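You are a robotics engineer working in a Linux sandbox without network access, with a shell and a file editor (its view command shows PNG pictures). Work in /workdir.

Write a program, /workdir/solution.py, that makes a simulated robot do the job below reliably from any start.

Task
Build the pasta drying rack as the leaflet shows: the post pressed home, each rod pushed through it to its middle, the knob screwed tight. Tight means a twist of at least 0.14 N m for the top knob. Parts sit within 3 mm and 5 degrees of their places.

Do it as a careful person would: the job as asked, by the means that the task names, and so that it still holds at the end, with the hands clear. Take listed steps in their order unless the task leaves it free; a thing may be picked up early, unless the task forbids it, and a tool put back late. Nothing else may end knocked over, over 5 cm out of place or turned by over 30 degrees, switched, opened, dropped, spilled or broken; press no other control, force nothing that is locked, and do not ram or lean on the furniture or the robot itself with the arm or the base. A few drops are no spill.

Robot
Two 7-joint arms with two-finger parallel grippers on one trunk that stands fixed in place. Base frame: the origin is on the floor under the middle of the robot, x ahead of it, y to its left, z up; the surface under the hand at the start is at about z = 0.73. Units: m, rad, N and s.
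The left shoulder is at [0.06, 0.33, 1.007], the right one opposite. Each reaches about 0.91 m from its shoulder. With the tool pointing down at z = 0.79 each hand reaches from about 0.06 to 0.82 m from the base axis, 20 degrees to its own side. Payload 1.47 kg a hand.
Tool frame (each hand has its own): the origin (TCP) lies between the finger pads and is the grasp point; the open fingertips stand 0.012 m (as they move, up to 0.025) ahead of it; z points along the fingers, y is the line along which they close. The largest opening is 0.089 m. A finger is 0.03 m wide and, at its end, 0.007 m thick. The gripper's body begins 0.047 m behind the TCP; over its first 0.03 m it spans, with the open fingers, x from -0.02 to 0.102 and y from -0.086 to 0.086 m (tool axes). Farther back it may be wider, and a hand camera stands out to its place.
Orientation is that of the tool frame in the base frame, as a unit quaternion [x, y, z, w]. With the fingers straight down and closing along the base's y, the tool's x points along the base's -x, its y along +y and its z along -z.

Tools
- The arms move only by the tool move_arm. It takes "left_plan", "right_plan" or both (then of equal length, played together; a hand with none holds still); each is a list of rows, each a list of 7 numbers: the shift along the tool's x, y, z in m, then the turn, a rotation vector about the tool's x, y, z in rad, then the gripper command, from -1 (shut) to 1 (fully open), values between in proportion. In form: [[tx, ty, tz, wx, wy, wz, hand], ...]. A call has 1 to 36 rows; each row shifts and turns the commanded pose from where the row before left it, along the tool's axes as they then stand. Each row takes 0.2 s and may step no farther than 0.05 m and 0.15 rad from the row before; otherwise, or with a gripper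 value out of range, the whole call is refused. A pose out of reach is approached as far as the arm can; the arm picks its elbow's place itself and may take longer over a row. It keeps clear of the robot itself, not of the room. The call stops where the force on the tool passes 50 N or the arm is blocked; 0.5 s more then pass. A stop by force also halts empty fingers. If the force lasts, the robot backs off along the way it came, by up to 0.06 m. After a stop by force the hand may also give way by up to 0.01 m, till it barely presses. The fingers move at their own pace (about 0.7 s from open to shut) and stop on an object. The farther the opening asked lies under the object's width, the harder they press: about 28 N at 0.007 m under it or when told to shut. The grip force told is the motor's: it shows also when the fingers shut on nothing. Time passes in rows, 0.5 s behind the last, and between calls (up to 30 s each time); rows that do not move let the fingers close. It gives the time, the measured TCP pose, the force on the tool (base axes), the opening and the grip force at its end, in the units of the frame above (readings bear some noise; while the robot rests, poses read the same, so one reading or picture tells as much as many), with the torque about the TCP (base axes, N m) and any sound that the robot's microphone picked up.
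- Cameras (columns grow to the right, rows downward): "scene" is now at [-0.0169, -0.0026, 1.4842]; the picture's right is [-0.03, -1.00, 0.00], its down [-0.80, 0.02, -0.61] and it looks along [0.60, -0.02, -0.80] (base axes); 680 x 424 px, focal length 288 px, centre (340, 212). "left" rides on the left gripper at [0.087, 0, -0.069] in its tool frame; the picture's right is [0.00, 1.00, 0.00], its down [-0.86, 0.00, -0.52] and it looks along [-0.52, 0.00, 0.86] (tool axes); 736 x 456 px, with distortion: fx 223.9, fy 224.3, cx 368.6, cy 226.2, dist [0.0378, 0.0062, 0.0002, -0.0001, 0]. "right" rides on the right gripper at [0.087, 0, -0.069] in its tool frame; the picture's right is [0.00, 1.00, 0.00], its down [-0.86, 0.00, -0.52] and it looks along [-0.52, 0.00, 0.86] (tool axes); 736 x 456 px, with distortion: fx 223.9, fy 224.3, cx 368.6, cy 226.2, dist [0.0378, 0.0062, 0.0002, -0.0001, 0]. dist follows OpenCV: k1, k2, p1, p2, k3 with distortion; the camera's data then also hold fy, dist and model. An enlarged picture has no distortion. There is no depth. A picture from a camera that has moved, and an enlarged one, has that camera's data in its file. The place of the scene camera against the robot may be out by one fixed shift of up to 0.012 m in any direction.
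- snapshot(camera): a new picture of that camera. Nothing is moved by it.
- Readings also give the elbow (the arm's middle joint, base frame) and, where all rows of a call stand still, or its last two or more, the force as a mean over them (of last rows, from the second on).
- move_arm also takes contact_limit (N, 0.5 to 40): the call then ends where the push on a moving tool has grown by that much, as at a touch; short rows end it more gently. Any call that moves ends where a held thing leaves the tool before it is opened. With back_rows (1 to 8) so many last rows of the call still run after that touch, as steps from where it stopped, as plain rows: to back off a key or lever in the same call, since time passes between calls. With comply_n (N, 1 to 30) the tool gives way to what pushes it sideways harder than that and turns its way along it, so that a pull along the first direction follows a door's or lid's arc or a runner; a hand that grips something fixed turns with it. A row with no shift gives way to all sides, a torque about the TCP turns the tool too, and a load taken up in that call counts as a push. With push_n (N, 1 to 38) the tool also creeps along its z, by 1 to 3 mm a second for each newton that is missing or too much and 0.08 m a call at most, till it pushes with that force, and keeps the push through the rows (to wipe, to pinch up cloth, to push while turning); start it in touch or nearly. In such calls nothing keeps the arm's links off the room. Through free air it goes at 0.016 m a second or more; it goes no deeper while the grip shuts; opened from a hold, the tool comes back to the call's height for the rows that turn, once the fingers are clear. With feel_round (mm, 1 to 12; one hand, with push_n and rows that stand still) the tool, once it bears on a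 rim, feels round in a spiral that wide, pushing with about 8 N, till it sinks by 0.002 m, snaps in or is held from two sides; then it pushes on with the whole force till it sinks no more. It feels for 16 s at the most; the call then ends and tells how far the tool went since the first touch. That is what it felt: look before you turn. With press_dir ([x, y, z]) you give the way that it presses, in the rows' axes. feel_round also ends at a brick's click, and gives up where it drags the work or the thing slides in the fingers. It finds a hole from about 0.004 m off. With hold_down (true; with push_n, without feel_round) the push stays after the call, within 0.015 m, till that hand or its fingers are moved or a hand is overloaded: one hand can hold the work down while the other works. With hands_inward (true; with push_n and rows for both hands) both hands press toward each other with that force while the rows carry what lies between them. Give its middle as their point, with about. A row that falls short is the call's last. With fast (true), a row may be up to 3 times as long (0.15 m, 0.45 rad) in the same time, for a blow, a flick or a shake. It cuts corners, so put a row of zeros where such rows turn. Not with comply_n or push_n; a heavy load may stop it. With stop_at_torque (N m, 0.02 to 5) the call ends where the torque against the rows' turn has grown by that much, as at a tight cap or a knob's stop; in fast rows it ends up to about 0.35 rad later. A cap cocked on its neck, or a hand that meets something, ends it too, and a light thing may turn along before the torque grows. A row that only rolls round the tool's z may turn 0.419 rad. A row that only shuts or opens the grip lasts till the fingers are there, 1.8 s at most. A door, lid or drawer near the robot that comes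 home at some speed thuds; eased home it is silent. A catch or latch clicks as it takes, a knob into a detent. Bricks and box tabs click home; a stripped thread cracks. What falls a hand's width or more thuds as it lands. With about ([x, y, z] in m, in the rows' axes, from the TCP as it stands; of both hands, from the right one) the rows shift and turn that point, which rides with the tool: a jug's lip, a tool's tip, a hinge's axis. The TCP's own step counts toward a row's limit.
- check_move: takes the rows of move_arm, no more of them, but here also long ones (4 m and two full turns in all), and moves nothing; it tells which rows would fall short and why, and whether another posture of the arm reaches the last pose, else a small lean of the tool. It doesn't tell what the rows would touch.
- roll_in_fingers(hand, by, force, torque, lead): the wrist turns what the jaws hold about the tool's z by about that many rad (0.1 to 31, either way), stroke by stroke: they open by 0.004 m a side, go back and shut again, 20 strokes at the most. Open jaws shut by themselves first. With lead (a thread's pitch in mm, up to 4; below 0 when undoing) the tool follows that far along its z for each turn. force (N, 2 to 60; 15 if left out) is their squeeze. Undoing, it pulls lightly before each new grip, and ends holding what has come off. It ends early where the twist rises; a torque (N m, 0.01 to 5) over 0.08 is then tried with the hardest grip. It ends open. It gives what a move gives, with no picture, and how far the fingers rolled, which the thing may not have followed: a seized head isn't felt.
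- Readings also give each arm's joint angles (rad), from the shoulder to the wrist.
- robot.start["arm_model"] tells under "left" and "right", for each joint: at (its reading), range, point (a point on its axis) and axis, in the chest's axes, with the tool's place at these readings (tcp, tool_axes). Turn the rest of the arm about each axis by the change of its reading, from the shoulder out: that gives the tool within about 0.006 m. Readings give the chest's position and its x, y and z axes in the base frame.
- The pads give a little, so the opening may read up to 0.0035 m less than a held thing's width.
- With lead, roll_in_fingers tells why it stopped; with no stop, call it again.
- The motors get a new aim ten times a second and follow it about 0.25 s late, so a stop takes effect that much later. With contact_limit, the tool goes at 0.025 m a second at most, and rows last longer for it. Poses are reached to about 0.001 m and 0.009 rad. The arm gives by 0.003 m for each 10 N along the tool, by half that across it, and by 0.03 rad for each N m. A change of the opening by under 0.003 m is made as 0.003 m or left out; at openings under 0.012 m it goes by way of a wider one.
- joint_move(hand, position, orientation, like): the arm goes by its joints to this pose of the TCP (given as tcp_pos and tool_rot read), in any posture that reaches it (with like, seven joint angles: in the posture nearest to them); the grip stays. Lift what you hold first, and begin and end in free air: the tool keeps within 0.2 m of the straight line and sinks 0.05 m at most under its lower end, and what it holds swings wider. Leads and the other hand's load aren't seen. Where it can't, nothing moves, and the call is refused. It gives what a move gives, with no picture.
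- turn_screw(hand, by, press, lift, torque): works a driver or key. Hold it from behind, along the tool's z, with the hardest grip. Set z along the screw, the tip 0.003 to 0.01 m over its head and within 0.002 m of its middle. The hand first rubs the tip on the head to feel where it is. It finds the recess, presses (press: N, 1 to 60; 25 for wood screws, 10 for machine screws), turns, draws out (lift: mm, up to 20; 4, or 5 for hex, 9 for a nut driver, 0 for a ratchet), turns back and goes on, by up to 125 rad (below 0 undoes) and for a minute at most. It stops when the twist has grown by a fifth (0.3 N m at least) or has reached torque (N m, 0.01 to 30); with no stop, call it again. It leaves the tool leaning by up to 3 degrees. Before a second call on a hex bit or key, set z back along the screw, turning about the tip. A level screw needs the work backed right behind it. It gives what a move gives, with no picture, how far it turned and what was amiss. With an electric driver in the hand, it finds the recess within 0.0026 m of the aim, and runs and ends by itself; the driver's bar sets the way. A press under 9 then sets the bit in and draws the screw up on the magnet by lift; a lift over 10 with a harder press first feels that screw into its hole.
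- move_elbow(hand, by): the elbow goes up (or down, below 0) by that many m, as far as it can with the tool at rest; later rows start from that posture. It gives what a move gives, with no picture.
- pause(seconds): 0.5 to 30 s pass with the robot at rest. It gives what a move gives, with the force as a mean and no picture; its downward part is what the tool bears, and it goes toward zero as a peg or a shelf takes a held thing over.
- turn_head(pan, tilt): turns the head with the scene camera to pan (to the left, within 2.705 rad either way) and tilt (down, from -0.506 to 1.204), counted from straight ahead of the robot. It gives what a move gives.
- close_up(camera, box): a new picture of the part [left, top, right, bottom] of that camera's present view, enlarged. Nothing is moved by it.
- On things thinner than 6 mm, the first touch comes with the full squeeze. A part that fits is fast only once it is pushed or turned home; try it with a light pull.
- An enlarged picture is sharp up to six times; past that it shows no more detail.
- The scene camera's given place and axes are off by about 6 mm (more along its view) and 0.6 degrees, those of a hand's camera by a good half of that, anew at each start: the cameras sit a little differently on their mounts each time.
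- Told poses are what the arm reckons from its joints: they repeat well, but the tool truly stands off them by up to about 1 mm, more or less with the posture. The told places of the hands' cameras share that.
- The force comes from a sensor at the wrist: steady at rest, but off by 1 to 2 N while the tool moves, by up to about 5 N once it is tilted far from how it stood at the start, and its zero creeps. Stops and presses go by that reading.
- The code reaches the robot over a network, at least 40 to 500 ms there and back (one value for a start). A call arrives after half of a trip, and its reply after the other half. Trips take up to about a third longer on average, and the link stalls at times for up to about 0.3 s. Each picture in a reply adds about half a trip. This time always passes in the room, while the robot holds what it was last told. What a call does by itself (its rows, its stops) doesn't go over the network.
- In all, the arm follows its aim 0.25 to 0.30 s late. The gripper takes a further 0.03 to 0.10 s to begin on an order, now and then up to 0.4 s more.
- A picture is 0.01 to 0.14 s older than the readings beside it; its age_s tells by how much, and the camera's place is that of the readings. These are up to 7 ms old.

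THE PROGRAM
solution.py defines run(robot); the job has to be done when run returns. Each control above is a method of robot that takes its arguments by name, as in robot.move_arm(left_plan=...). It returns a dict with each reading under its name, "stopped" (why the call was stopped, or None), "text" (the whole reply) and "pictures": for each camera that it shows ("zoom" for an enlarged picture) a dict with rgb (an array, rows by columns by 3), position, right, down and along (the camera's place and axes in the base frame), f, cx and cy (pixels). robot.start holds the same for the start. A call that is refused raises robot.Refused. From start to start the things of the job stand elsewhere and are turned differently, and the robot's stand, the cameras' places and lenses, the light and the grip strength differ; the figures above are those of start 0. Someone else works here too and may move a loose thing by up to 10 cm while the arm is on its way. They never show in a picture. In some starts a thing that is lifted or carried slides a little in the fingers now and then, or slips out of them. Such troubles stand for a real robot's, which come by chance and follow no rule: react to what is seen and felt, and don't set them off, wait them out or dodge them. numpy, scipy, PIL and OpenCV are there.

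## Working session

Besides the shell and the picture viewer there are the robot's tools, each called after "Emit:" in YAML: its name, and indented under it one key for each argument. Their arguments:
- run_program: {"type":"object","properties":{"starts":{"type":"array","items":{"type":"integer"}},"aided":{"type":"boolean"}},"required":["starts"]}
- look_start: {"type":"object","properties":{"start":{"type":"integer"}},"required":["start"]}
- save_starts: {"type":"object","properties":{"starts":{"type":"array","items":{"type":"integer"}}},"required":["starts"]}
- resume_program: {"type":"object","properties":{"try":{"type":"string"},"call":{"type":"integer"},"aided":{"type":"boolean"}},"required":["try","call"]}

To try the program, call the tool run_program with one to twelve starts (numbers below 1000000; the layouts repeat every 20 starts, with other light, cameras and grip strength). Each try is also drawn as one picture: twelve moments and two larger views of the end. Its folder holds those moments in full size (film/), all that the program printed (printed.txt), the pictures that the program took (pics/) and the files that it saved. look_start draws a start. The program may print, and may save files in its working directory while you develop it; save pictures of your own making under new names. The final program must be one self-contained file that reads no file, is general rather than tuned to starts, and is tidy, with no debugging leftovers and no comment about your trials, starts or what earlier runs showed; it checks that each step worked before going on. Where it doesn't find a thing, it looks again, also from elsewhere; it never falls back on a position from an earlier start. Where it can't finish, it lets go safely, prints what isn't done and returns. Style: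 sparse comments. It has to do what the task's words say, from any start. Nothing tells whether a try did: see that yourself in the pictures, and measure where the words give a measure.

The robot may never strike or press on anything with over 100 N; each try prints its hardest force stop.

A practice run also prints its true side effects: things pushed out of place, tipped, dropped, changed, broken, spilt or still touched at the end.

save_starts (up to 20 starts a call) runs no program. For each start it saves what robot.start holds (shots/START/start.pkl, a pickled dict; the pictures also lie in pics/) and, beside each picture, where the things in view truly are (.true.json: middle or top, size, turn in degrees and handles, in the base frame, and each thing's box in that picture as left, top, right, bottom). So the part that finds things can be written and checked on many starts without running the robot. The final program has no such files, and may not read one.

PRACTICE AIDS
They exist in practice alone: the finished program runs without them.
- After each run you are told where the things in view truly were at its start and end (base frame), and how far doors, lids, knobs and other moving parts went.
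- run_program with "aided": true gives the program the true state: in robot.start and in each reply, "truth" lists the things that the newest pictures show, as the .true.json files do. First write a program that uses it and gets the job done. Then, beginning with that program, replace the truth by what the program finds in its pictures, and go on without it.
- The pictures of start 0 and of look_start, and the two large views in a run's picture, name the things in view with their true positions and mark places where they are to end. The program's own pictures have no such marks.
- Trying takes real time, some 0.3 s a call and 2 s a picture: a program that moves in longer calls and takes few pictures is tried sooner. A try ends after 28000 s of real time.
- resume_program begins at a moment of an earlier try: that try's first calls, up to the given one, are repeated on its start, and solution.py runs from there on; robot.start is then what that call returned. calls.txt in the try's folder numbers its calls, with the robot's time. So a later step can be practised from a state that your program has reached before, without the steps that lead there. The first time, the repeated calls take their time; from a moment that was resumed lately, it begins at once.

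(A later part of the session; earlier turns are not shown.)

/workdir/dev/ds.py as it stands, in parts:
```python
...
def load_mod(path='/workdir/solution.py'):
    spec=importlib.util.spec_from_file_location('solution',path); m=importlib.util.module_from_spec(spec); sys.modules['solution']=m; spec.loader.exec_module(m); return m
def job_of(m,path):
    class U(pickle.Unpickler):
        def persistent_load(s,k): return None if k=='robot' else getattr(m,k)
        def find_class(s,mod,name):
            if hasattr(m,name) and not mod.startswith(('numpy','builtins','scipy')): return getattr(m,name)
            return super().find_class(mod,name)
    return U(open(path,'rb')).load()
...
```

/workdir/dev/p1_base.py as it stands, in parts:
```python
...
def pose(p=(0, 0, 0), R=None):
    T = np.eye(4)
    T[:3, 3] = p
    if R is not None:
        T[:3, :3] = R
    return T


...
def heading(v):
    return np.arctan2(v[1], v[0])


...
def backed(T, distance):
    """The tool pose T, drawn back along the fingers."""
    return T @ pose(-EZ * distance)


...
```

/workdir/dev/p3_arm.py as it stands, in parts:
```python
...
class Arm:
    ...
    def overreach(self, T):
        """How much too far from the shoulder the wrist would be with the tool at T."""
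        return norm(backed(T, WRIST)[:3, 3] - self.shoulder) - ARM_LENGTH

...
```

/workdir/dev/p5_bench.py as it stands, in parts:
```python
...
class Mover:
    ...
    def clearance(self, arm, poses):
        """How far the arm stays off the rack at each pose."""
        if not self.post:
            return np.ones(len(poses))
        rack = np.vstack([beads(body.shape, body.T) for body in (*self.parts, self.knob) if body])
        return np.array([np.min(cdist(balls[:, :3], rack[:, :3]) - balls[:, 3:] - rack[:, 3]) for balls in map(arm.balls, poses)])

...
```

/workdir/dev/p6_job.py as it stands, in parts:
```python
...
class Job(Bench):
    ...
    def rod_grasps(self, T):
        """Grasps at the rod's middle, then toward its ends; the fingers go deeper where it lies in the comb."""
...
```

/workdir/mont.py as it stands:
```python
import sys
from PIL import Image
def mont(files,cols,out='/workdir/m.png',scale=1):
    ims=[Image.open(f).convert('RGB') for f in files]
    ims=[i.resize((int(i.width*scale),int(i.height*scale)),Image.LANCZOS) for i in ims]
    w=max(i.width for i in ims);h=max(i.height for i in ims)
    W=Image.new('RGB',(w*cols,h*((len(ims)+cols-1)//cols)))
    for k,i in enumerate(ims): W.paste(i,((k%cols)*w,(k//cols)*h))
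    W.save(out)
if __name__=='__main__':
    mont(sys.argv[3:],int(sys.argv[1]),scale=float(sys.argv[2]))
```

```bash
cd /workdir && grep -n "== step\|TROUBLE\|recognise\|examine" runs/027_start102/log.txt | sed 's/array(//g; s/  */ /g' | cut -c1-200 | sed -n 1,140p; cat runs/027_start102/printed.txt
```

```text
1:== step 0 lay the lower foot after call 0 cpu 1 wall 1
10: recognise lower foot far [ 0.6557 -0.135 0.7362] axis [0.02 0.01 1. ] share 0.94
12: recognise lower foot far [ 0.6081 -0.5489 0.7398] axis [ 0.01 -0.03 1. ] share 0.45
17: recognise lower foot far [ 0.6558 -0.135 0.736 ] axis [0.02 0.01 1. ] share 0.94
19: recognise lower foot far [ 0.6069 -0.5481 0.7411] axis [ 0.01 -0.04 1. ] share 0.45
26: recognise lower foot hand [ 0.6674 -0.1201 0.7442] axis [-0.01 -0.01 1. ] share 0.93
27: examine lower foot ([ 667.48, -119.97, 729.21, -0.12, -0.65, 94.02]), [ 0.6674, -0.1201, 0.7442]))
89: TROUBLE in calibrate the lower foot moved while it was looked at
97: recognise lower foot far [ 0.576 -0.0478 0.7315] axis [-0. 0. 1.] share 0.97
99: recognise lower foot far [ 0.6088 -0.5495 0.739 ] axis [ 0.01 -0.03 1. ] share 0.44
102: recognise lower foot far [0.4321 0.0333 0.742 ] axis [-0. 0.01 1. ] share 0.15
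107: recognise lower foot far [ 0.5764 -0.0476 0.731 ] axis [-0.01 -0. 1. ] share 0.97
109: recognise lower foot far [ 0.6074 -0.5483 0.7407] axis [ 0.01 -0.03 1. ] share 0.44
112: recognise lower foot far [0.4194 0.0242 0.745 ] axis [ 0.96 0.29 -0.01] share 0.29
119: recognise lower foot hand [ 0.574 -0.03 0.7439] axis [-0.07 0.01 1. ] share 0.85
120: examine lower foot ([575.09, -30.17, 728.9 , -6.27, 0.39, 173.33]), [ 0.574 , -0.03 , 0.7439]))
182:== step 1 fit the cross foot after call 142 cpu 24 wall 219
185: recognise cross foot far [ 0.6138 -0.5342 0.7553] axis [ 0.01 -0.04 1. ] share 0.96
188: recognise cross foot far [ 0.6136 -0.534 0.7555] axis [ 0.01 -0.04 1. ] share 0.95
193: recognise cross foot hand [ 0.6146 -0.531 0.7498] axis [-0.01 -0.05 1. ] share 0.97
194: examine cross foot ([ 614.74, -530.33, 734.83, 1.95, -2.31, 83.29]), [ 0.6146, -0.531 , 0.7498]))
232:== step 2 stand the post in the feet after call 174 cpu 28 wall 272
238: recognise post far [ 0.6431 -0.3531 0.7727] axis [ 1. -0. -0.02] share 0.90
240: recognise post far [0.3644 0.0827 0.7477] axis [0. 1. 0.] share 0.48
246: recognise post hand [ 0.6544 -0.3552 0.766 ] axis [1. 0. 0.01] share 0.76
247: examine post ([ 517.84, -355.4 , 764.15, 72.45, 66.29, 73.51]), [ 0.6544, -0.3552, 0.766 ]))
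284:== step 3 press the post home after call 207 cpu 32 wall 334
297:== step 4 rod 1 after call 213 cpu 32 wall 343
300: recognise rod far [ 0.3509 -0.1995 0.7526] axis [-0. 1. -0.] share 0.48
303: recognise rod far [ 0.4043 -0.1983 0.7547] axis [ 0. 1. -0.01] share 0.50
306: recognise rod far [0.3511 0.0844 0.7502] axis [-0. 1. -0.] share 0.51
309: recognise rod far [0.6367 0.0754 0.7566] axis [ 1. 0. -0.01] share 0.95
314: examine rod None
319: examine rod None
325: recognise rod hand [0.6405 0.1944 0.7534] axis [1. 0. 0.] share 0.94
332: recognise rod hand [0.6402 0.1933 0.7547] axis [1. 0. 0.01] share 0.96
333: examine rod ([640.18, 193.28, 754.71, 68.95, 69.04, 69.52]), [0.6402, 0.1933, 0.7547]))
401:== step 5 rod 2 after call 281 cpu 40 wall 489
415: recognise rod hand [0.6402 0.1632 0.7561] axis [ 1. 0. -0.] share 0.96
416: examine rod ([640.19, 163.21, 756.12, 69.29, 69.39, 69.31]), [0.6402, 0.1632, 0.7561]))
470:== step 6 rod 3 after call 329 cpu 43 wall 644
484: recognise rod hand [0.6409 0.1344 0.7548] axis [ 1. 0. -0.] share 0.96
485: examine rod ([640.9 , 134.41, 754.79, 69.28, 69.32, 69.29]), [0.6409, 0.1344, 0.7548]))
539:== step 7 rod 4 after call 377 cpu 47 wall 801
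555: recognise rod hand [0.6404 0.1032 0.7566] axis [ 1. 0. -0.01] share 0.96
556: examine rod ([640.43, 103.18, 756.58, 69.47, 69.55, 69.19]), [0.6404, 0.1032, 0.7566]))
572: TROUBLE in travel the left hand fell short by 0.077 m (stopped in row 10 (left hand): the held thing left the tool; the commanded pose is now the measured one)
595: recognise rod far [ 0.3786 -0.1866 0.7528] axis [-0.21 0.98 0.01] share 0.12
598: recognise rod far [ 0.3506 -0.1979 0.755 ] axis [ 0. 1. -0.01] share 0.51
601: recognise rod far [ 0.4046 -0.1985 0.7552] axis [ 0.01 1. -0.01] share 0.49
604: recognise rod far [0.3546 0.0818 0.7466] axis [ 0. 1. -0.] share 0.50
610: examine rod None
615: examine rod None
621: recognise rod hand [0.64 0.0739 0.7558] axis [ 1. 0. -0.] share 0.94
627: recognise rod hand [0.6412 0.0729 0.7552] axis [ 1. 0. -0.01] share 0.96
628: examine rod ([641.21, 72.93, 755.21, 69.47, 69.55, 69.19]), [0.6412, 0.0729, 0.7552]))
670: TROUBLE in travel the left hand found no way
676: recognise rod far [0.5531 0.1043 0.7564] axis [-1. 0.02 -0.09] share 0.94
678: recognise rod far [0.6416 0.0651 0.7466] axis [ 1. -0. -0.] share 0.96
680: recognise rod far [0.6409 0.2204 0.7505] axis [ 1. -0. -0.] share 0.96
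682: recognise rod far [0.6409 0.2514 0.7522] axis [1. 0. 0.] share 0.96
688: recognise rod hand [0.5547 0.1036 0.7548] axis [1. 0.01 0.1 ] share 0.96
689: examine rod ([554.73, 103.59, 754.84, 64.75, 65.64, 72.43]), [0.5547, 0.1036, 0.7548]))
755:== step 8 rod 5 after call 507 cpu 60 wall 1060
772: recognise rod hand [0.6408 0.0731 0.7566] axis [1. 0. 0.01] share 0.95
778: recognise rod hand [0.6413 0.073 0.7555] axis [ 1. 0. -0.01] share 0.96
779: examine rod ([641.27, 72.96, 755.52, 69.56, 69.64, 69.14]), [0.6413, 0.073 , 0.7555]))
822: TROUBLE in travel the left hand found no way
826: recognise rod far [ 0.4043 -0.3053 0.7548] axis [ 0.01 1. -0.02] share 0.51
829: recognise rod far [ 0.3787 -0.1879 0.7523] axis [-0.2 0.98 0.01] share 0.14
832: recognise rod far [ 0.352 -0.1994 0.7511] axis [0. 1. 0.] share 0.49
835: recognise rod far [0.3537 0.0807 0.7479] axis [ 0. 1. -0.] share 0.49
841: examine rod None
846: examine rod None
852: recognise rod hand [0.64 0.0739 0.7562] axis [1. 0. 0.] share 0.94
858: recognise rod hand [0.6418 0.0729 0.7558] axis [ 1. 0. -0.01] share 0.96
859: examine rod ([641.78, 72.91, 755.78, 69.85, 69.87, 68.92]), [0.6418, 0.0729, 0.7558]))
901: TROUBLE in travel the left hand found no way
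907: recognise rod far [0.6415 0.0665 0.7487] axis [ 1. -0. -0.] share 0.96
909: recognise rod far [0.6409 0.221 0.7521] axis [ 1. -0. -0.] share 0.95
911: recognise rod far [0.6409 0.2517 0.7531] axis [1. 0. 0.01] share 0.96
913: recognise rod far [0.6408 0.2819 0.7532] axis [1. 0. 0.01] share 0.96
920: recognise rod hand [0.6403 0.073 0.7547] axis [1. 0. 0.] share 0.96
921: examine rod ([640.35, 72.96, 754.69, 69.03, 69.14, 69.48]), [0.6403, 0.073 , 0.7547]))
976: TROUBLE in travel the left hand found no way
982: recognise rod hand [0.6406 0.223 0.7549] axis [1. 0. 0.] share 0.96
983: examine rod ([640.56, 222.99, 754.88, 69.08, 69.2 , 69.45]), [0.6406, 0.223 , 0.7549]))
1035:== step 9 rod 6 after call 667 cpu 76 wall 1477
1049: recognise rod hand [0.6401 0.2527 0.7551] axis [1. 0. 0.] share 0.95
1050: examine rod ([640.11, 252.66, 755.08, 69.08, 69.16, 69.44]), [0.6401, 0.2527, 0.7551]))
1104:== step 10 rod 7 after call 715 cpu 80 wall 1658
1118: recognise rod hand [0.639 0.2825 0.7554] axis [1. 0. 0.] share 0.93
1119: examine rod ([639. , 282.54, 755.37, 69.12, 69.22, 69.42]), [0.639 , 0.2825, 0.7554]))
1172:== step 11 rod 8 after call 762 cpu 84 wall 1895
1186: recognise rod hand [0.6407 0.3127 0.7555] axis [ 1. 0. -0.] share 0.96
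1187: examine rod ([640.72, 312.66, 755.48, 69.32, 69.48, 69.31]), [0.6407, 0.3127, 0.7555]))
1239:== step 12 rod 9 after call 808 cpu 88 wall 2133
1253: recognise rod hand [0.6393 0.0689 0.7518] axis [1. 0. 0.] share 0.94
1259: recognise rod hand [0.6404 0.0724 0.7548] axis [1. 0. 0.] share 0.96
1260: examine rod ([640.43, 72.4 , 754.83, 69.1 , 69.2 , 69.44]), [0.6404, 0.0724, 0.7548]))
1279: TROUBLE in travel the left hand found no way
1283: recognise rod far [0.64 0.0716 0.754 ] axis [ 1. -0. 0.] share 0.95
1285: recognise rod far [ 0.366 -0.0717 0.7583] axis [0.15 0.99 0. ] share 0.37
1288: recognise rod far [ 0.3764 -0.1914 0.7559] axis [-0.2 0.98 0. ] share 0.11
1291: recognise rod far [0.4935 0.0715 0.757 ] axis [ 1. -0. 0.] share 0.57
1298: recognise rod hand [0.641 0.0729 0.755 ] axis [ 1. 0. -0.] share 0.96
1299: examine rod ([641.03, 72.86, 754.97, 69.32, 69.43, 69.29]), [0.641 , 0.0729, 0.755 ]))
1317: TROUBLE in travel the left hand found no way
1323: recognise rod hand [0.5627 0.0725 0.7561] axis [ 1. 0.01 -0.01] share 0.86
1329: recognise rod hand [0.6405 0.0722 0.7559] axis [ 1. 0. -0.] share 0.95
1335: recognise rod hand [0.6417 0.0726 0.7558] axis [ 1. 0. -0.01] share 0.96
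1336: examine rod ([641.67, 72.58, 755.75, 69.82, 69.9 , 68.97]), [0.6417, 0.0726, 0.7558]))
1337: TROUBLE in travel the left hand found no way
1343: recognise rod hand [0.6396 0.0725 0.755 ] axis [ 1. 0. -0.] share 0.93
1349: recognise rod hand [0.6408 0.0725 0.7548] axis [1. 0. 0.] share 0.96
1350: examine rod ([640.83, 72.51, 754.79, 69.17, 69.29, 69.39]), [0.6408, 0.0725, 0.7548]))
1369: TROUBLE in travel the left hand found no way
1375: recognise rod far [0.6418 0.0651 0.7479] axis [ 1. -0. -0.] share 0.96
1381: recognise rod hand [0.6409 0.0726 0.7549] axis [ 1. 0. -0.] share 0.96
1382: examine rod ([640.9 , 72.55, 754.9 , 69.26, 69.35, 69.33]), [0.6409, 0.0726, 0.7549]))
1401: TROUBLE in travel the left hand found no way
1407: recognise rod far [0.6402 0.0704 0.7556] axis [1. 0.02 0.02] share 0.92
1413: recognise rod hand [0.641 0.0725 0.7552] axis [ 1. 0. -0.] share 0.96
1414: examine rod ([641.02, 72.47, 755.23, 69.44, 69.51, 69.21]), [0.641 , 0.0725, 0.7552]))
1433: TROUBLE in travel the left hand found no way
1439: recognise rod far [0.6444 0.0669 0.7447] axis [1. 0. 0.] share 0.92
1445: recognise rod hand [0.6404 0.0723 0.755 ] axis [1. 0. 0.] share 0.96
1446: examine rod ([640.43, 72.34, 755.05, 69.13, 69.26, 69.42]), [0.6404, 0.0723, 0.755 ]))
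1465: TROUBLE in travel the left hand found no way
1466: TROUBLE in pick no rod could be picked up
1501: recognise rod hand [0.639 0.0689 0.7519] axis [1. 0. 0.] share 0.95
1507: recognise rod hand [0.6413 0.0723 0.7554] axis [ 1. 0. -0.01] share 0.96
1508: examine rod ([641.32, 72.31, 755.41, 69.59, 69.68, 69.11]), [0.6413, 0.0723, 0.7554]))
1527: TROUBLE in travel the left hand found no way
1531: recognise rod far [0.64 0.0716 0.7545] axis [ 1. -0. 0.] share 0.96
1533: recognise rod far [0.4938 0.0715 0.7572] axis [ 1. -0. 0.01] share 0.55
1536: recognise rod far [ 0.3501 -0.199 0.7533] axis [ 0. 1. -0.] share 0.49
1539: recognise rod far [ 0.4043 -0.199 0.7538] axis [ 0.01 1. -0.01] share 0.51
1546: recognise rod hand [0.6407 0.0724 0.7548] axis [1. 0. 0.] share 0.96
1547: examine rod ([640.68, 72.43, 754.8 , 69.07, 69.19, 69.46]), [0.6407, 0.0724, 0.7548]))
lay the lower foot: the lower foot moved while it was looked at
rod 4: the left hand fell short by 0.077 m (stopped in row 10 (left hand): the held thing left the tool; the commanded pose is now the measured one)
rod 9: no rod could be picked up
rod 9: no rod could be picked up
rod 9: no rod could be picked up
rod 9: no rod could be picked up
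rod 9: no rod could be picked up
rod 9: no rod could be picked up
rod 9: no rod could be picked up
not done: rod 9, check the rods, check the post, screw the knob tight, look the rack over
```

```bash
cd /workdir && sed -n 628,672p runs/027_start102/log.txt | sed 's/array(//g; s/  */ /g' | cut -c1-250; ls runs/027_start102 | head -30; grep -n "pic" runs/027_start102/log.txt | sed -n 1,3p; sed -n 297,312p runs/027_start102/log.txt | cut -c1-200
```

```text
 examine rod ([641.21, 72.93, 755.21, 69.47, 69.55, 69.19]), [0.6412, 0.0729, 0.7552]))
 route left len 0.10 top 0.94 room 0.041
#430 check left hand would fall short: row 11, 12 (row 11: joint 7 at its end (1 is at the shoulder); short by 0.042 m and 0.436 rad; another posture of the arm reaches the last pose) 12
 route left len 0.52 top 1.15 room 0.052
#431 check left hand would fall short: row 15, 16 (row 15: joint 7 at its end (1 is at the shoulder); short by 0.042 m and 0.436 rad; another posture of the arm reaches the last pose) 16
 route left len 0.10 top 0.94 room 0.035
#432 check left hand would fall short: row 11, 12 (row 11: joint 7 at its end (1 is at the shoulder); short by 0.032 m and 0.471 rad; another posture of the arm reaches the last pose) 12
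 route left len 0.52 top 1.15 room 0.038
#433 check left hand would fall short: row 15, 16 (row 15: joint 7 at its end (1 is at the shoulder); short by 0.032 m and 0.471 rad; another posture of the arm reaches the last pose) 16
 route left len 0.11 top 0.94 room 0.057
#434 check left hand would fall short: row 11, 12 (row 11: joint 7 at its end (1 is at the shoulder); short by 0.049 m and 0.471 rad; another posture of the arm reaches the last pose) 12
 route left len 0.55 top 1.15 room 0.060
#435 check left hand would fall short: row 15, 16 (row 15: joint 7 at its end (1 is at the shoulder); short by 0.049 m and 0.471 rad; another posture of the arm reaches the last pose) 16
 route left len 0.47 top 1.05 room 0.060
 route left len 0.69 top 1.15 room 0.060
#436 check ok 3
#437 t=663.4 L n=13 p=[0.3893, 0.4497, 1.0494] F=[-0.5, -0.5, -0.4] T=[0.08, -0.09, 0.0] op=0.0198/0.1 q=[0.9, -0.8, -0.8, 2.2, -0.6, 1.5, 0.2] ey=0.49 
 route left len 0.44 top 1.04 room 0.052
#438 check left hand would fall short: row 11, 12 (row 11: joint 7 at its end (1 is at the shoulder); short by 0.042 m and 0.436 rad; another posture of the arm reaches the last pose) 12
 route left len 0.80 top 1.15 room 0.052
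#439 check left hand would fall short: row 14, 15 (row 14: joint 7 at its end (1 is at the shoulder); short by 0.042 m and 0.436 rad; another posture of the arm reaches the last pose) 15
 route left len 0.45 top 1.04 room 0.050
#440 check left hand would fall short: row 11, 12 (row 11: joint 7 at its end (1 is at the shoulder); short by 0.03 m and 0.454 rad; another posture of the arm reaches the last pose) 12
 route left len 0.81 top 1.15 room 0.038
#441 check left hand would fall short: row 14, 15 (row 14: joint 7 at its end (1 is at the shoulder); short by 0.032 m and 0.471 rad; another posture of the arm reaches the last pose) 15
 route left len 0.43 top 1.04 room 0.081
#442 check left hand would fall short: row 11, 12 (row 11: joint 7 at its end (1 is at the shoulder); short by 0.049 m and 0.471 rad; another posture of the arm reaches the last pose) 12
 route left len 0.79 top 1.15 room 0.081
#443 check left hand would fall short: row 14, 15 (row 14: joint 7 at its end (1 is at the shoulder); short by 0.049 m and 0.471 rad; another posture of the arm reaches the last pose) 15
#444 t=669.3 joint_move L n=0 p=[0.39, 0.4499, 1.0508] F=[-0.5, -0.1, -0.6] T=[0.04, -0.08, 0.0] op=0.0198/0.1 q=[-2.2, 0.8, 2.3, 2.2, -0.6, 1.6, 0.2] ey=0.50 
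 route left len 0.44 top 1.04 room 0.052
#445 check left hand would fall short: row 11, 12 (row 11: joint 7 at its end (1 is at the shoulder); short by 0.042 m and 0.436 rad; another posture of the arm reaches the last pose) 12
 route left len 0.80 top 1.15 room 0.052
#446 check left hand would fall short: row 14, 15 (row 14: joint 7 at its end (1 is at the shoulder); short by 0.042 m and 0.436 rad; another posture of the arm reaches the last pose) 15
 route left len 0.45 top 1.04 room 0.050
#447 check left hand would fall short: row 11, 12 (row 11: joint 7 at its end (1 is at the shoulder); short by 0.03 m and 0.454 rad; another posture of the arm reaches the last pose) 12
 route left len 0.81 top 1.15 room 0.038
#448 check left hand would fall short: row 14, 15 (row 14: joint 7 at its end (1 is at the shoulder); short by 0.032 m and 0.471 rad; another posture of the arm reaches the last pose) 15
 route left len 0.44 top 1.04 room 0.081
#449 check left hand would fall short: row 11, 12 (row 11: joint 7 at its end (1 is at the shoulder); short by 0.049 m and 0.471 rad; another posture of the arm reaches the last pose) 12
 route left len 0.79 top 1.15 room 0.081
#450 check left hand would fall short: row 14, 15 (row 14: joint 7 at its end (1 is at the shoulder); short by 0.049 m and 0.471 rad; another posture of the arm reaches the last pose) 15
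 TROUBLE in travel the left hand found no way
 route left len 0.08 top 1.07 room 0.398
#451 check ok 2
calls.txt
ck00.pkl
ck01.pkl
ck02.pkl
ck03.pkl
ck04.pkl
ck05.pkl
ck06.pkl
ck07.pkl
ck08.pkl
ck09.pkl
ck10.pkl
ck11.pkl
ck12.pkl
d001_rec.jpg
d002_rec.jpg
d003_take_0.jpg
d004_inhand_0.jpg
d005_bad_calibrate_0.jpg
d005_bad_calibrate_1.jpg
d005_bad_calibrate_10.jpg
d005_bad_calibrate_2.jpg
d005_bad_calibrate_3.jpg
d005_bad_calibrate_4.jpg
d005_bad_calibrate_5.jpg
d005_bad_calibrate_6.jpg
d005_bad_calibrate_7.jpg
d005_bad_calibrate_8.jpg
d005_bad_calibrate_9.jpg
d006_rec.jpg
8:#7 pic1 scene
9:#8 pic2 scene
11:#9 pic3 scene
== step 4 rod 1 after call 213 cpu 32 wall 343
#214 pic71 scene
#215 pic72 scene
  recognise rod far [ 0.3509 -0.1995  0.7526] axis [-0.  1. -0.] share 0.48
  d022
#216 pic73 scene
  recognise rod far [ 0.4043 -0.1983  0.7547] axis [ 0.    1.   -0.01] share 0.50
  d023
#217 pic74 scene
  recognise rod far [0.3511 0.0844 0.7502] axis [-0.  1. -0.] share 0.51
  d024
#218 pic75 scene
  recognise rod far [0.6367 0.0754 0.7566] axis [ 1.    0.   -0.01] share 0.95
  route left len 0.56 top 1.05 room 0.151
#219 check ok 3
#220 t=325.9  L n=16  p=[0.3438, -0.1156, 0.9464] F=[0.0, -0.7, -0.3] T=[0.1, 0.0, -0.01] op=0.0189/0.1 q=[2.6, -0.4, -1.6, 2.2, -0.3, 0.7, -0.4] ey=0.34 
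```

```bash
cd /workdir && python3 mont.py 3 0.8 runs/027_start102/d022_rec.jpg runs/027_start102/d023_rec.jpg runs/027_start102/d024_rec.jpg $(ls runs/027_start102/pics/*zoom.png | sed -n 71p) ; ls runs/027_start102/*.png runs/027_start102/film
```

```text
runs/027_start102/film.png

runs/027_start102/film:
00_0s.png
01_50s.png
02_133s.png
03_213s.png
04_338s.png
05_652s.png
06_806s.png
07_1103s.png
08_1357s.png
09_1676s.png
10_2295s.png
11_2459s.png
```

View /workdir/m.png

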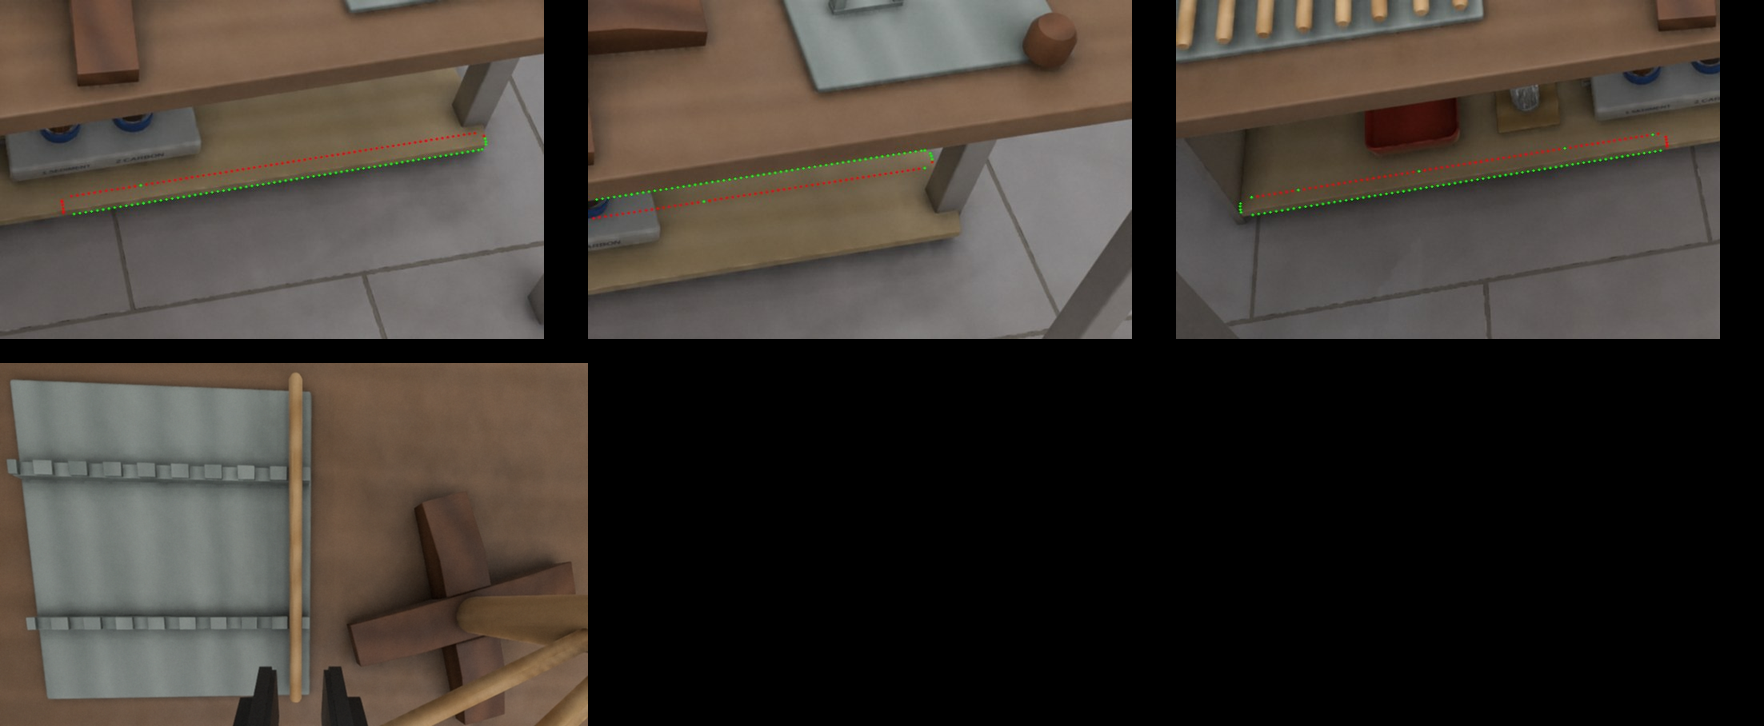

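```bash
cd /workdir && sed -n 612,629p runs/027_start102/log.txt | sed 's/array(//g; s/  */ /g' | cut -c1-250; sed -n 1240,1282p runs/027_start102/log.txt | sed 's/array(//g; s/  */ /g' | cut -c1-220; cat dev/kin.py
```

```text
#419 check ok 1
#420 t=648.1 L n=3 p=[0.3924, -0.105, 0.944] F=[-0.1, -0.3, -0.9] T=[-0.01, -0.03, 0.0] op=0.0198/0.0 q=[2.0, 0.2, -1.2, 2.1, 0.6, 0.7, -1.2] ey=0.24 
#421 pic133 left
 examine rod None
 route left len 0.25 top 0.94 room 0.104
#422 check ok 2
#423 t=652.0 L n=9 p=[0.3551, 0.1539, 0.9444] F=[-0.3, -0.3, -0.7] T=[0.01, -0.06, 0.02] op=0.0198/0.0 q=[1.3, -0.8, -0.9, 2.6, -0.4, 0.9, -0.8] ey=0.52 
#424 pic134 left
#425 pic135 left
 recognise rod hand [0.64 0.0739 0.7558] axis [ 1. 0. -0.] share 0.94
 route left len 0.19 top 0.94 room 0.056
#426 check ok 3
#427 t=657.1 L n=13 p=[0.5443, 0.0837, 0.9429] F=[-0.4, -0.4, -0.6] T=[0.05, -0.09, 0.02] op=0.0198/0.2 q=[1.2, 0.1, -0.7, 2.2, -0.3, 0.5, 0.7] ey=0.29 
#428 pic136 left
#429 pic137 left
 recognise rod hand [0.6412 0.0729 0.7552] axis [ 1. 0. -0.01] share 0.96
 examine rod ([641.21, 72.93, 755.21, 69.47, 69.55, 69.19]), [0.6412, 0.0729, 0.7552]))
 route left len 0.10 top 0.94 room 0.041
#809 t=1190.1 R n=1 p=[0.5784, -0.1054, 1.0488] F=[-0.06, -0.18, 0.41] T=[0.07, -0.04, 0.0] op=0.048/0.1 q=[0.9, 0.3, -0.6, 1.4, 0.2, 1.4, 1.8] ey=-0.24 
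#810 t=1192.1 R n=6 contact_limit=8 p=[0.5779, -0.106, 1.0477] F=[0.31, -0.39, 0.18] T=[0.09, 0.01, 0.01] op=0.048/0.1 q=[0.8, 0.3, -0.5, 1.4, 0.2, 1.4, 1.4] ey=-0.24 
 trim [-0.11 0.34 0.11 0.14 -0.21 0.04]
#811 t=1193.4 R n=1 p=[0.5786, -0.1054, 1.048] F=[1.8, 0.31, 0.67] T=[0.12, -0.01, 0.0] op=0.0355/27.6 q=[0.8, 0.3, -0.5, 1.4, 0.2, 1.4, 1.4] ey=-0.24 
#812 t=1195.9 R n=9 p=[0.5781, -0.1053, 1.0479] F=[0.1, -0.6, 3.4] T=[0.05, 0.02, 0.31] op=0.0355/27.7 q=[0.9, 0.3, -0.6, 1.4, 0.2, 1.4, 1.8] ey=-0.24 
#813 pic235 scene
 find rack [ 578.34 -105.96 730.11 0.01 -0. 16.5 ]
 d084 rack [[0.85, 0.9, 0.75]]
 route left len 0.27 top 1.10 room 0.093
#814 check ok 4
#815 t=1200.9 L n=17 p=[0.5674, 0.3113, 0.9502] F=[-0.5, -0.6, -0.4] T=[0.09, -0.09, 0.03] op=0.0192/0.0 q=[0.1, -0.0, -0.1, 2.2, -0.0, 0.6, 0.1] ey=0.33 
#816 pic236 left
#817 pic237 left
 recognise rod hand [0.6393 0.0689 0.7518] axis [1. 0. 0.] share 0.94
 route left len 0.22 top 0.95 room 0.023
#818 check ok 2
#819 t=1205.0 L n=7 p=[0.5422, 0.0776, 0.9377] F=[-0.4, -0.4, -0.6] T=[0.05, -0.08, 0.02] op=0.0192/0.0 q=[0.3, 0.1, 0.2, 2.2, -0.4, 0.5, 0.8] ey=0.30 
#820 pic238 left
#821 pic239 left
 recognise rod hand [0.6404 0.0724 0.7548] axis [1. 0. 0.] share 0.96
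 examine rod ([640.43, 72.4 , 754.83, 69.1 , 69.2 , 69.44]), [0.6404, 0.0724, 0.7548]))
 route left len 0.23 top 0.94 room 0.021
#822 check left hand would fall short: row 14, 15 (row 14: joint 7 at its end (1 is at the shoulder); short by 0.032 m and 0.454 rad; another posture of the arm reaches the last pose) 15
 route left len 0.69 top 1.15 room 0.021
#823 check left hand would fall short: row 18, 19 (row 18: joint 7 at its end (1 is at the shoulder); short by 0.032 m and 0.454 rad; another posture of the arm reaches the last pose) 19
 route left len 0.48 top 1.05 room 0.028
 route left len 0.70 top 1.15 room 0.028
#824 check ok 4
#825 t=1210.9 L n=15 p=[0.3897, 0.4488, 1.0492] F=[-0.2, -0.5, -0.3] T=[0.08, -0.06, 0.0] op=0.0192/0.1 q=[0.1, -0.5, -0.4, 2.2, -0.2, 1.4, -0.2] ey=0.36 
#826 t=1212.7 joint_move L n=0 p=[0.3904, 0.4502, 1.0501] F=[-0.5, -0.1, -0.8] T=[0.03, -0.09, 0.0] op=0.0192/0.0 q=[0.9, -0.8, -0.8, 2.2, -0.6, 1.6, 0.2] ey=0.50 
 route left len 0.46 top 1.04 room 0.021
#827 check left hand would fall short: row 12, 13 (row 12: joint 7 at its end (1 is at the shoulder); short by 0.032 m and 0.454 rad; another posture of the arm reaches the last pose) 13
 route left len 0.83 top 1.15 room 0.021
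#828 check left hand would fall short: row 16, 17 (row 16: joint 7 at its end (1 is at the shoulder); short by 0.032 m and 0.454 rad; another posture of the arm reaches the last pose) 17
#829 t=1218.0 joint_move L n=0 p=[0.3898, 0.4501, 1.0504] F=[-0.5, -0.2, -0.6] T=[0.04, -0.1, -0.01] op=0.0192/0.1 q=[-2.2, 0.8, 2.3, 2.2, -0.6, 1.6, 0.2] ey=0.50 
 route left len 0.46 top 1.04 room 0.021
#830 check left hand would fall short: row 12, 13 (row 12: joint 7 at its end (1 is at the shoulder); short by 0.032 m and 0.454 rad; another posture of the arm reaches the last pose) 13
 route left len 0.83 top 1.15 room 0.021
#831 check left hand would fall short: row 16, 17 (row 16: joint 7 at its end (1 is at the shoulder); short by 0.032 m and 0.454 rad; another posture of the arm reaches the last pose) 17
 TROUBLE in travel the left hand found no way
#832 t=1222.9 joint_move L n=0 p=[0.3902, 0.4506, 1.0503] F=[-0.3, -0.5, -0.3] T=[0.08, -0.06, -0.01] op=0.0192/0.0 q=[0.9, -0.8, -0.9, 2.2, -0.6, 1.6, 0.2] ey=0.50 
#833 pic240 scene
#834 pic241 scene
import numpy as np,pickle
from scipy.spatial.transform import Rotation as Rot
from scipy.optimize import least_squares
def rv(w): return Rot.from_rotvec(np.asarray(w,float)).as_matrix()
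def logr(R): return Rot.from_matrix(R).as_rotvec()
def rz(a): return rv([0,0,a])
DOWN=np.diag([-1.,1,-1])
S=pickle.load(open('/workdir/shots/0/start.pkl','rb'))
def rod(a,t):
    K=np.array([[0,-a[2],a[1]],[a[2],0,-a[0]],[-a[1],a[0],0]])
    return np.eye(3)+np.sin(t)*K+(1-np.cos(t))*K@K
def fk(h,q):
    m=S['arm_model'][h];R=np.eye(3);t=np.array([0,0,1.007]);P=[];A=[]
    for i in range(7):
        p=np.array(m['point'][i]);a=np.array(m['axis'][i]);a=a/np.linalg.norm(a)
        P.append(R@p+t);A.append(R@a)
        Q=rod(a,q[i]-m['at'][i]);t=t+R@(p-Q@p);R=R@Q
    return R@np.array(m['tcp'])+t,R@np.array(m['tool_axes']).T,np.array(P),np.array(A)
RNG=np.array(S['arm_model']['left']['range'])
def ik(h,p,R,q,it=40):
    q=np.array(q,float)
    for k in range(it):
        t,Q,P,A=fk(h,q)
        e=np.r_[p-t,0.3*logr(R@Q.T)]
        if np.linalg.norm(e)<1e-4: break
        J=np.vstack([np.cross(A,t-P).T,0.3*A.T])
        d=J.T@np.linalg.solve(J@J.T+1e-4*np.eye(6),e)
        q+=d*min(1,0.5/np.abs(d).max())
    else: return None
    q=(q-RNG.mean(1)+np.pi)%(2*np.pi)-np.pi+RNG.mean(1)
    return q
def margin(q): return np.minimum(q-RNG[:,0],RNG[:,1]-q).min()
def sols(h,p,R,n=60,seed=0):
    rs=np.random.RandomState(seed);out=[]
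    for i in range(n):
        q=ik(h,np.array(p),R,rs.uniform(RNG[:,0],RNG[:,1]))
        if q is not None and margin(q)>0: out.append(q)
    return out
def tool(az,tilt):
    # az: azimuth of the camera side; tilt>0: fingers point away from the camera side
    return rz(az-np.pi)@rv([0,-tilt,0])@DOWN
if __name__=='__main__':
    np.set_printoptions(precision=2,suppress=True,linewidth=200)
    def show(h,p,R,k=5):
        s=[q for q in sols(h,p,R,120) if abs(q[4])<2.2 and fk(h,q)[2][3][2]>0.95]
        print(h,p,len(s))
        s.sort(key=lambda q:-margin(q))
        for q in s[:1]+s[len(s)//3:][:1]+s[2*len(s)//3:][:1]: print('   ',q,'m %.2f'%margin(q),'elbow',fk(h,q)[2][3],'wrist',fk(h,q)[2][4])
    print(tool(np.pi,0.4))
    for p in [(0.335,0.464,0.765),(0.335,0.33,0.765),(0.335,0.224,0.765),(0.385,0.074,0.765),(0.535,0.024,0.765),(0.535,0.364,0.765)]:
        show('left',p,tool(np.pi,0.4))
```

```bash
cd /workdir/dev && cat > t16.py <<'E'
from ds import *
import kin
m=load_mod()
np.set_printoptions(precision=3,suppress=True,linewidth=200)
print(kin.RNG)
for ck in ('07','12'):
    job=job_of(m,f'/workdir/runs/027_start102/ck{ck}.pkl')
    job.left.width=0.019; job.left.opening=0.019
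    print('rack',job.rack.T[:3,3])
    T=m.pose((0.6412,0.0729,0.7552),m.LYING)
    for G in job.rod_grasps(T):
        print(G[:3,3],'az %.0f'%(m.heading(G[:3,0])/m.DEG),'lean %.2f'%np.arcsin(G[2,0]),'over %.3f'%job.left.overreach(G),'clear',job.clearance(job.left,[G,m.backed(G,0.07)]))
E
python3 t16.py
```

```text
[[-3.054  3.054]
 [-2.025  2.059]
 [-3.054  3.054]
 [-0.052  3.159]
 [-3.054  3.054]
 [-1.658  3.107]
 [-3.054  3.054]]
rack [ 0.577 -0.109  0.729]
[0.644 0.073 0.771] az 0 lean -0.20 over -0.026 clear [-0.002  0.004]
[0.619 0.073 0.771] az 0 lean -0.20 over -0.049 clear [-0.003  0.002]
[0.689 0.073 0.771] az 0 lean -0.20 over 0.016 clear [0.02  0.034]
[0.638 0.073 0.771] az 180 lean -0.20 over -0.122 clear [-0.014 -0.018]
[0.663 0.073 0.771] az 180 lean -0.20 over -0.099 clear [-0.008 -0.01 ]
[0.593 0.073 0.771] az 180 lean -0.20 over -0.162 clear [-0.011 -0.031]
[0.734 0.073 0.771] az 0 lean -0.20 over 0.058 clear [0.057 0.075]
[0.695 0.073 0.773] az 0 lean -0.45 over 0.075 clear [0.043 0.065]
[0.75  0.073 0.773] az 0 lean -0.45 over 0.128 clear [0.092 0.115]
[0.548 0.073 0.771] az 180 lean -0.20 over -0.201 clear [0.004 0.003]
[0.588 0.073 0.773] az 180 lean -0.45 over -0.217 clear [0.003 0.001]
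[0.533 0.073 0.773] az 180 lean -0.45 over -0.263 clear [0.044 0.055]
rack [ 0.578 -0.106  0.73 ]
[0.644 0.073 0.771] az 0 lean -0.20 over -0.026 clear [-0.005  0.009]
[0.619 0.073 0.771] az 0 lean -0.20 over -0.049 clear [-0.005  0.001]
[0.689 0.073 0.771] az 0 lean -0.20 over 0.016 clear [0.014 0.031]
[0.638 0.073 0.771] az 180 lean -0.20 over -0.122 clear [-0.025 -0.012]
[0.663 0.073 0.771] az 180 lean -0.20 over -0.099 clear [-0.026 -0.014]
[0.593 0.073 0.771] az 180 lean -0.20 over -0.162 clear [-0.026 -0.017]
[0.734 0.073 0.771] az 0 lean -0.20 over 0.058 clear [0.029 0.058]
[0.695 0.073 0.773] az 0 lean -0.45 over 0.075 clear [0.035 0.06 ]
[0.75  0.073 0.773] az 0 lean -0.45 over 0.128 clear [0.062 0.104]
[0.548 0.073 0.771] az 180 lean -0.20 over -0.201 clear [0.001 0.011]
[0.588 0.073 0.773] az 180 lean -0.45 over -0.217 clear [0.02  0.031]
[0.533 0.073 0.773] az 180 lean -0.45 over -0.263 clear [0.024 0.023]
```

```bash
cd /workdir && python3 mont.py 2 1.0 runs/027_start104/d007_bad_take_0.jpg runs/027_start104/d007_bad_take_1.jpg runs/027_start104/film/11*.png runs/027_start104/film/00*.png
```

```text
(no output)
```

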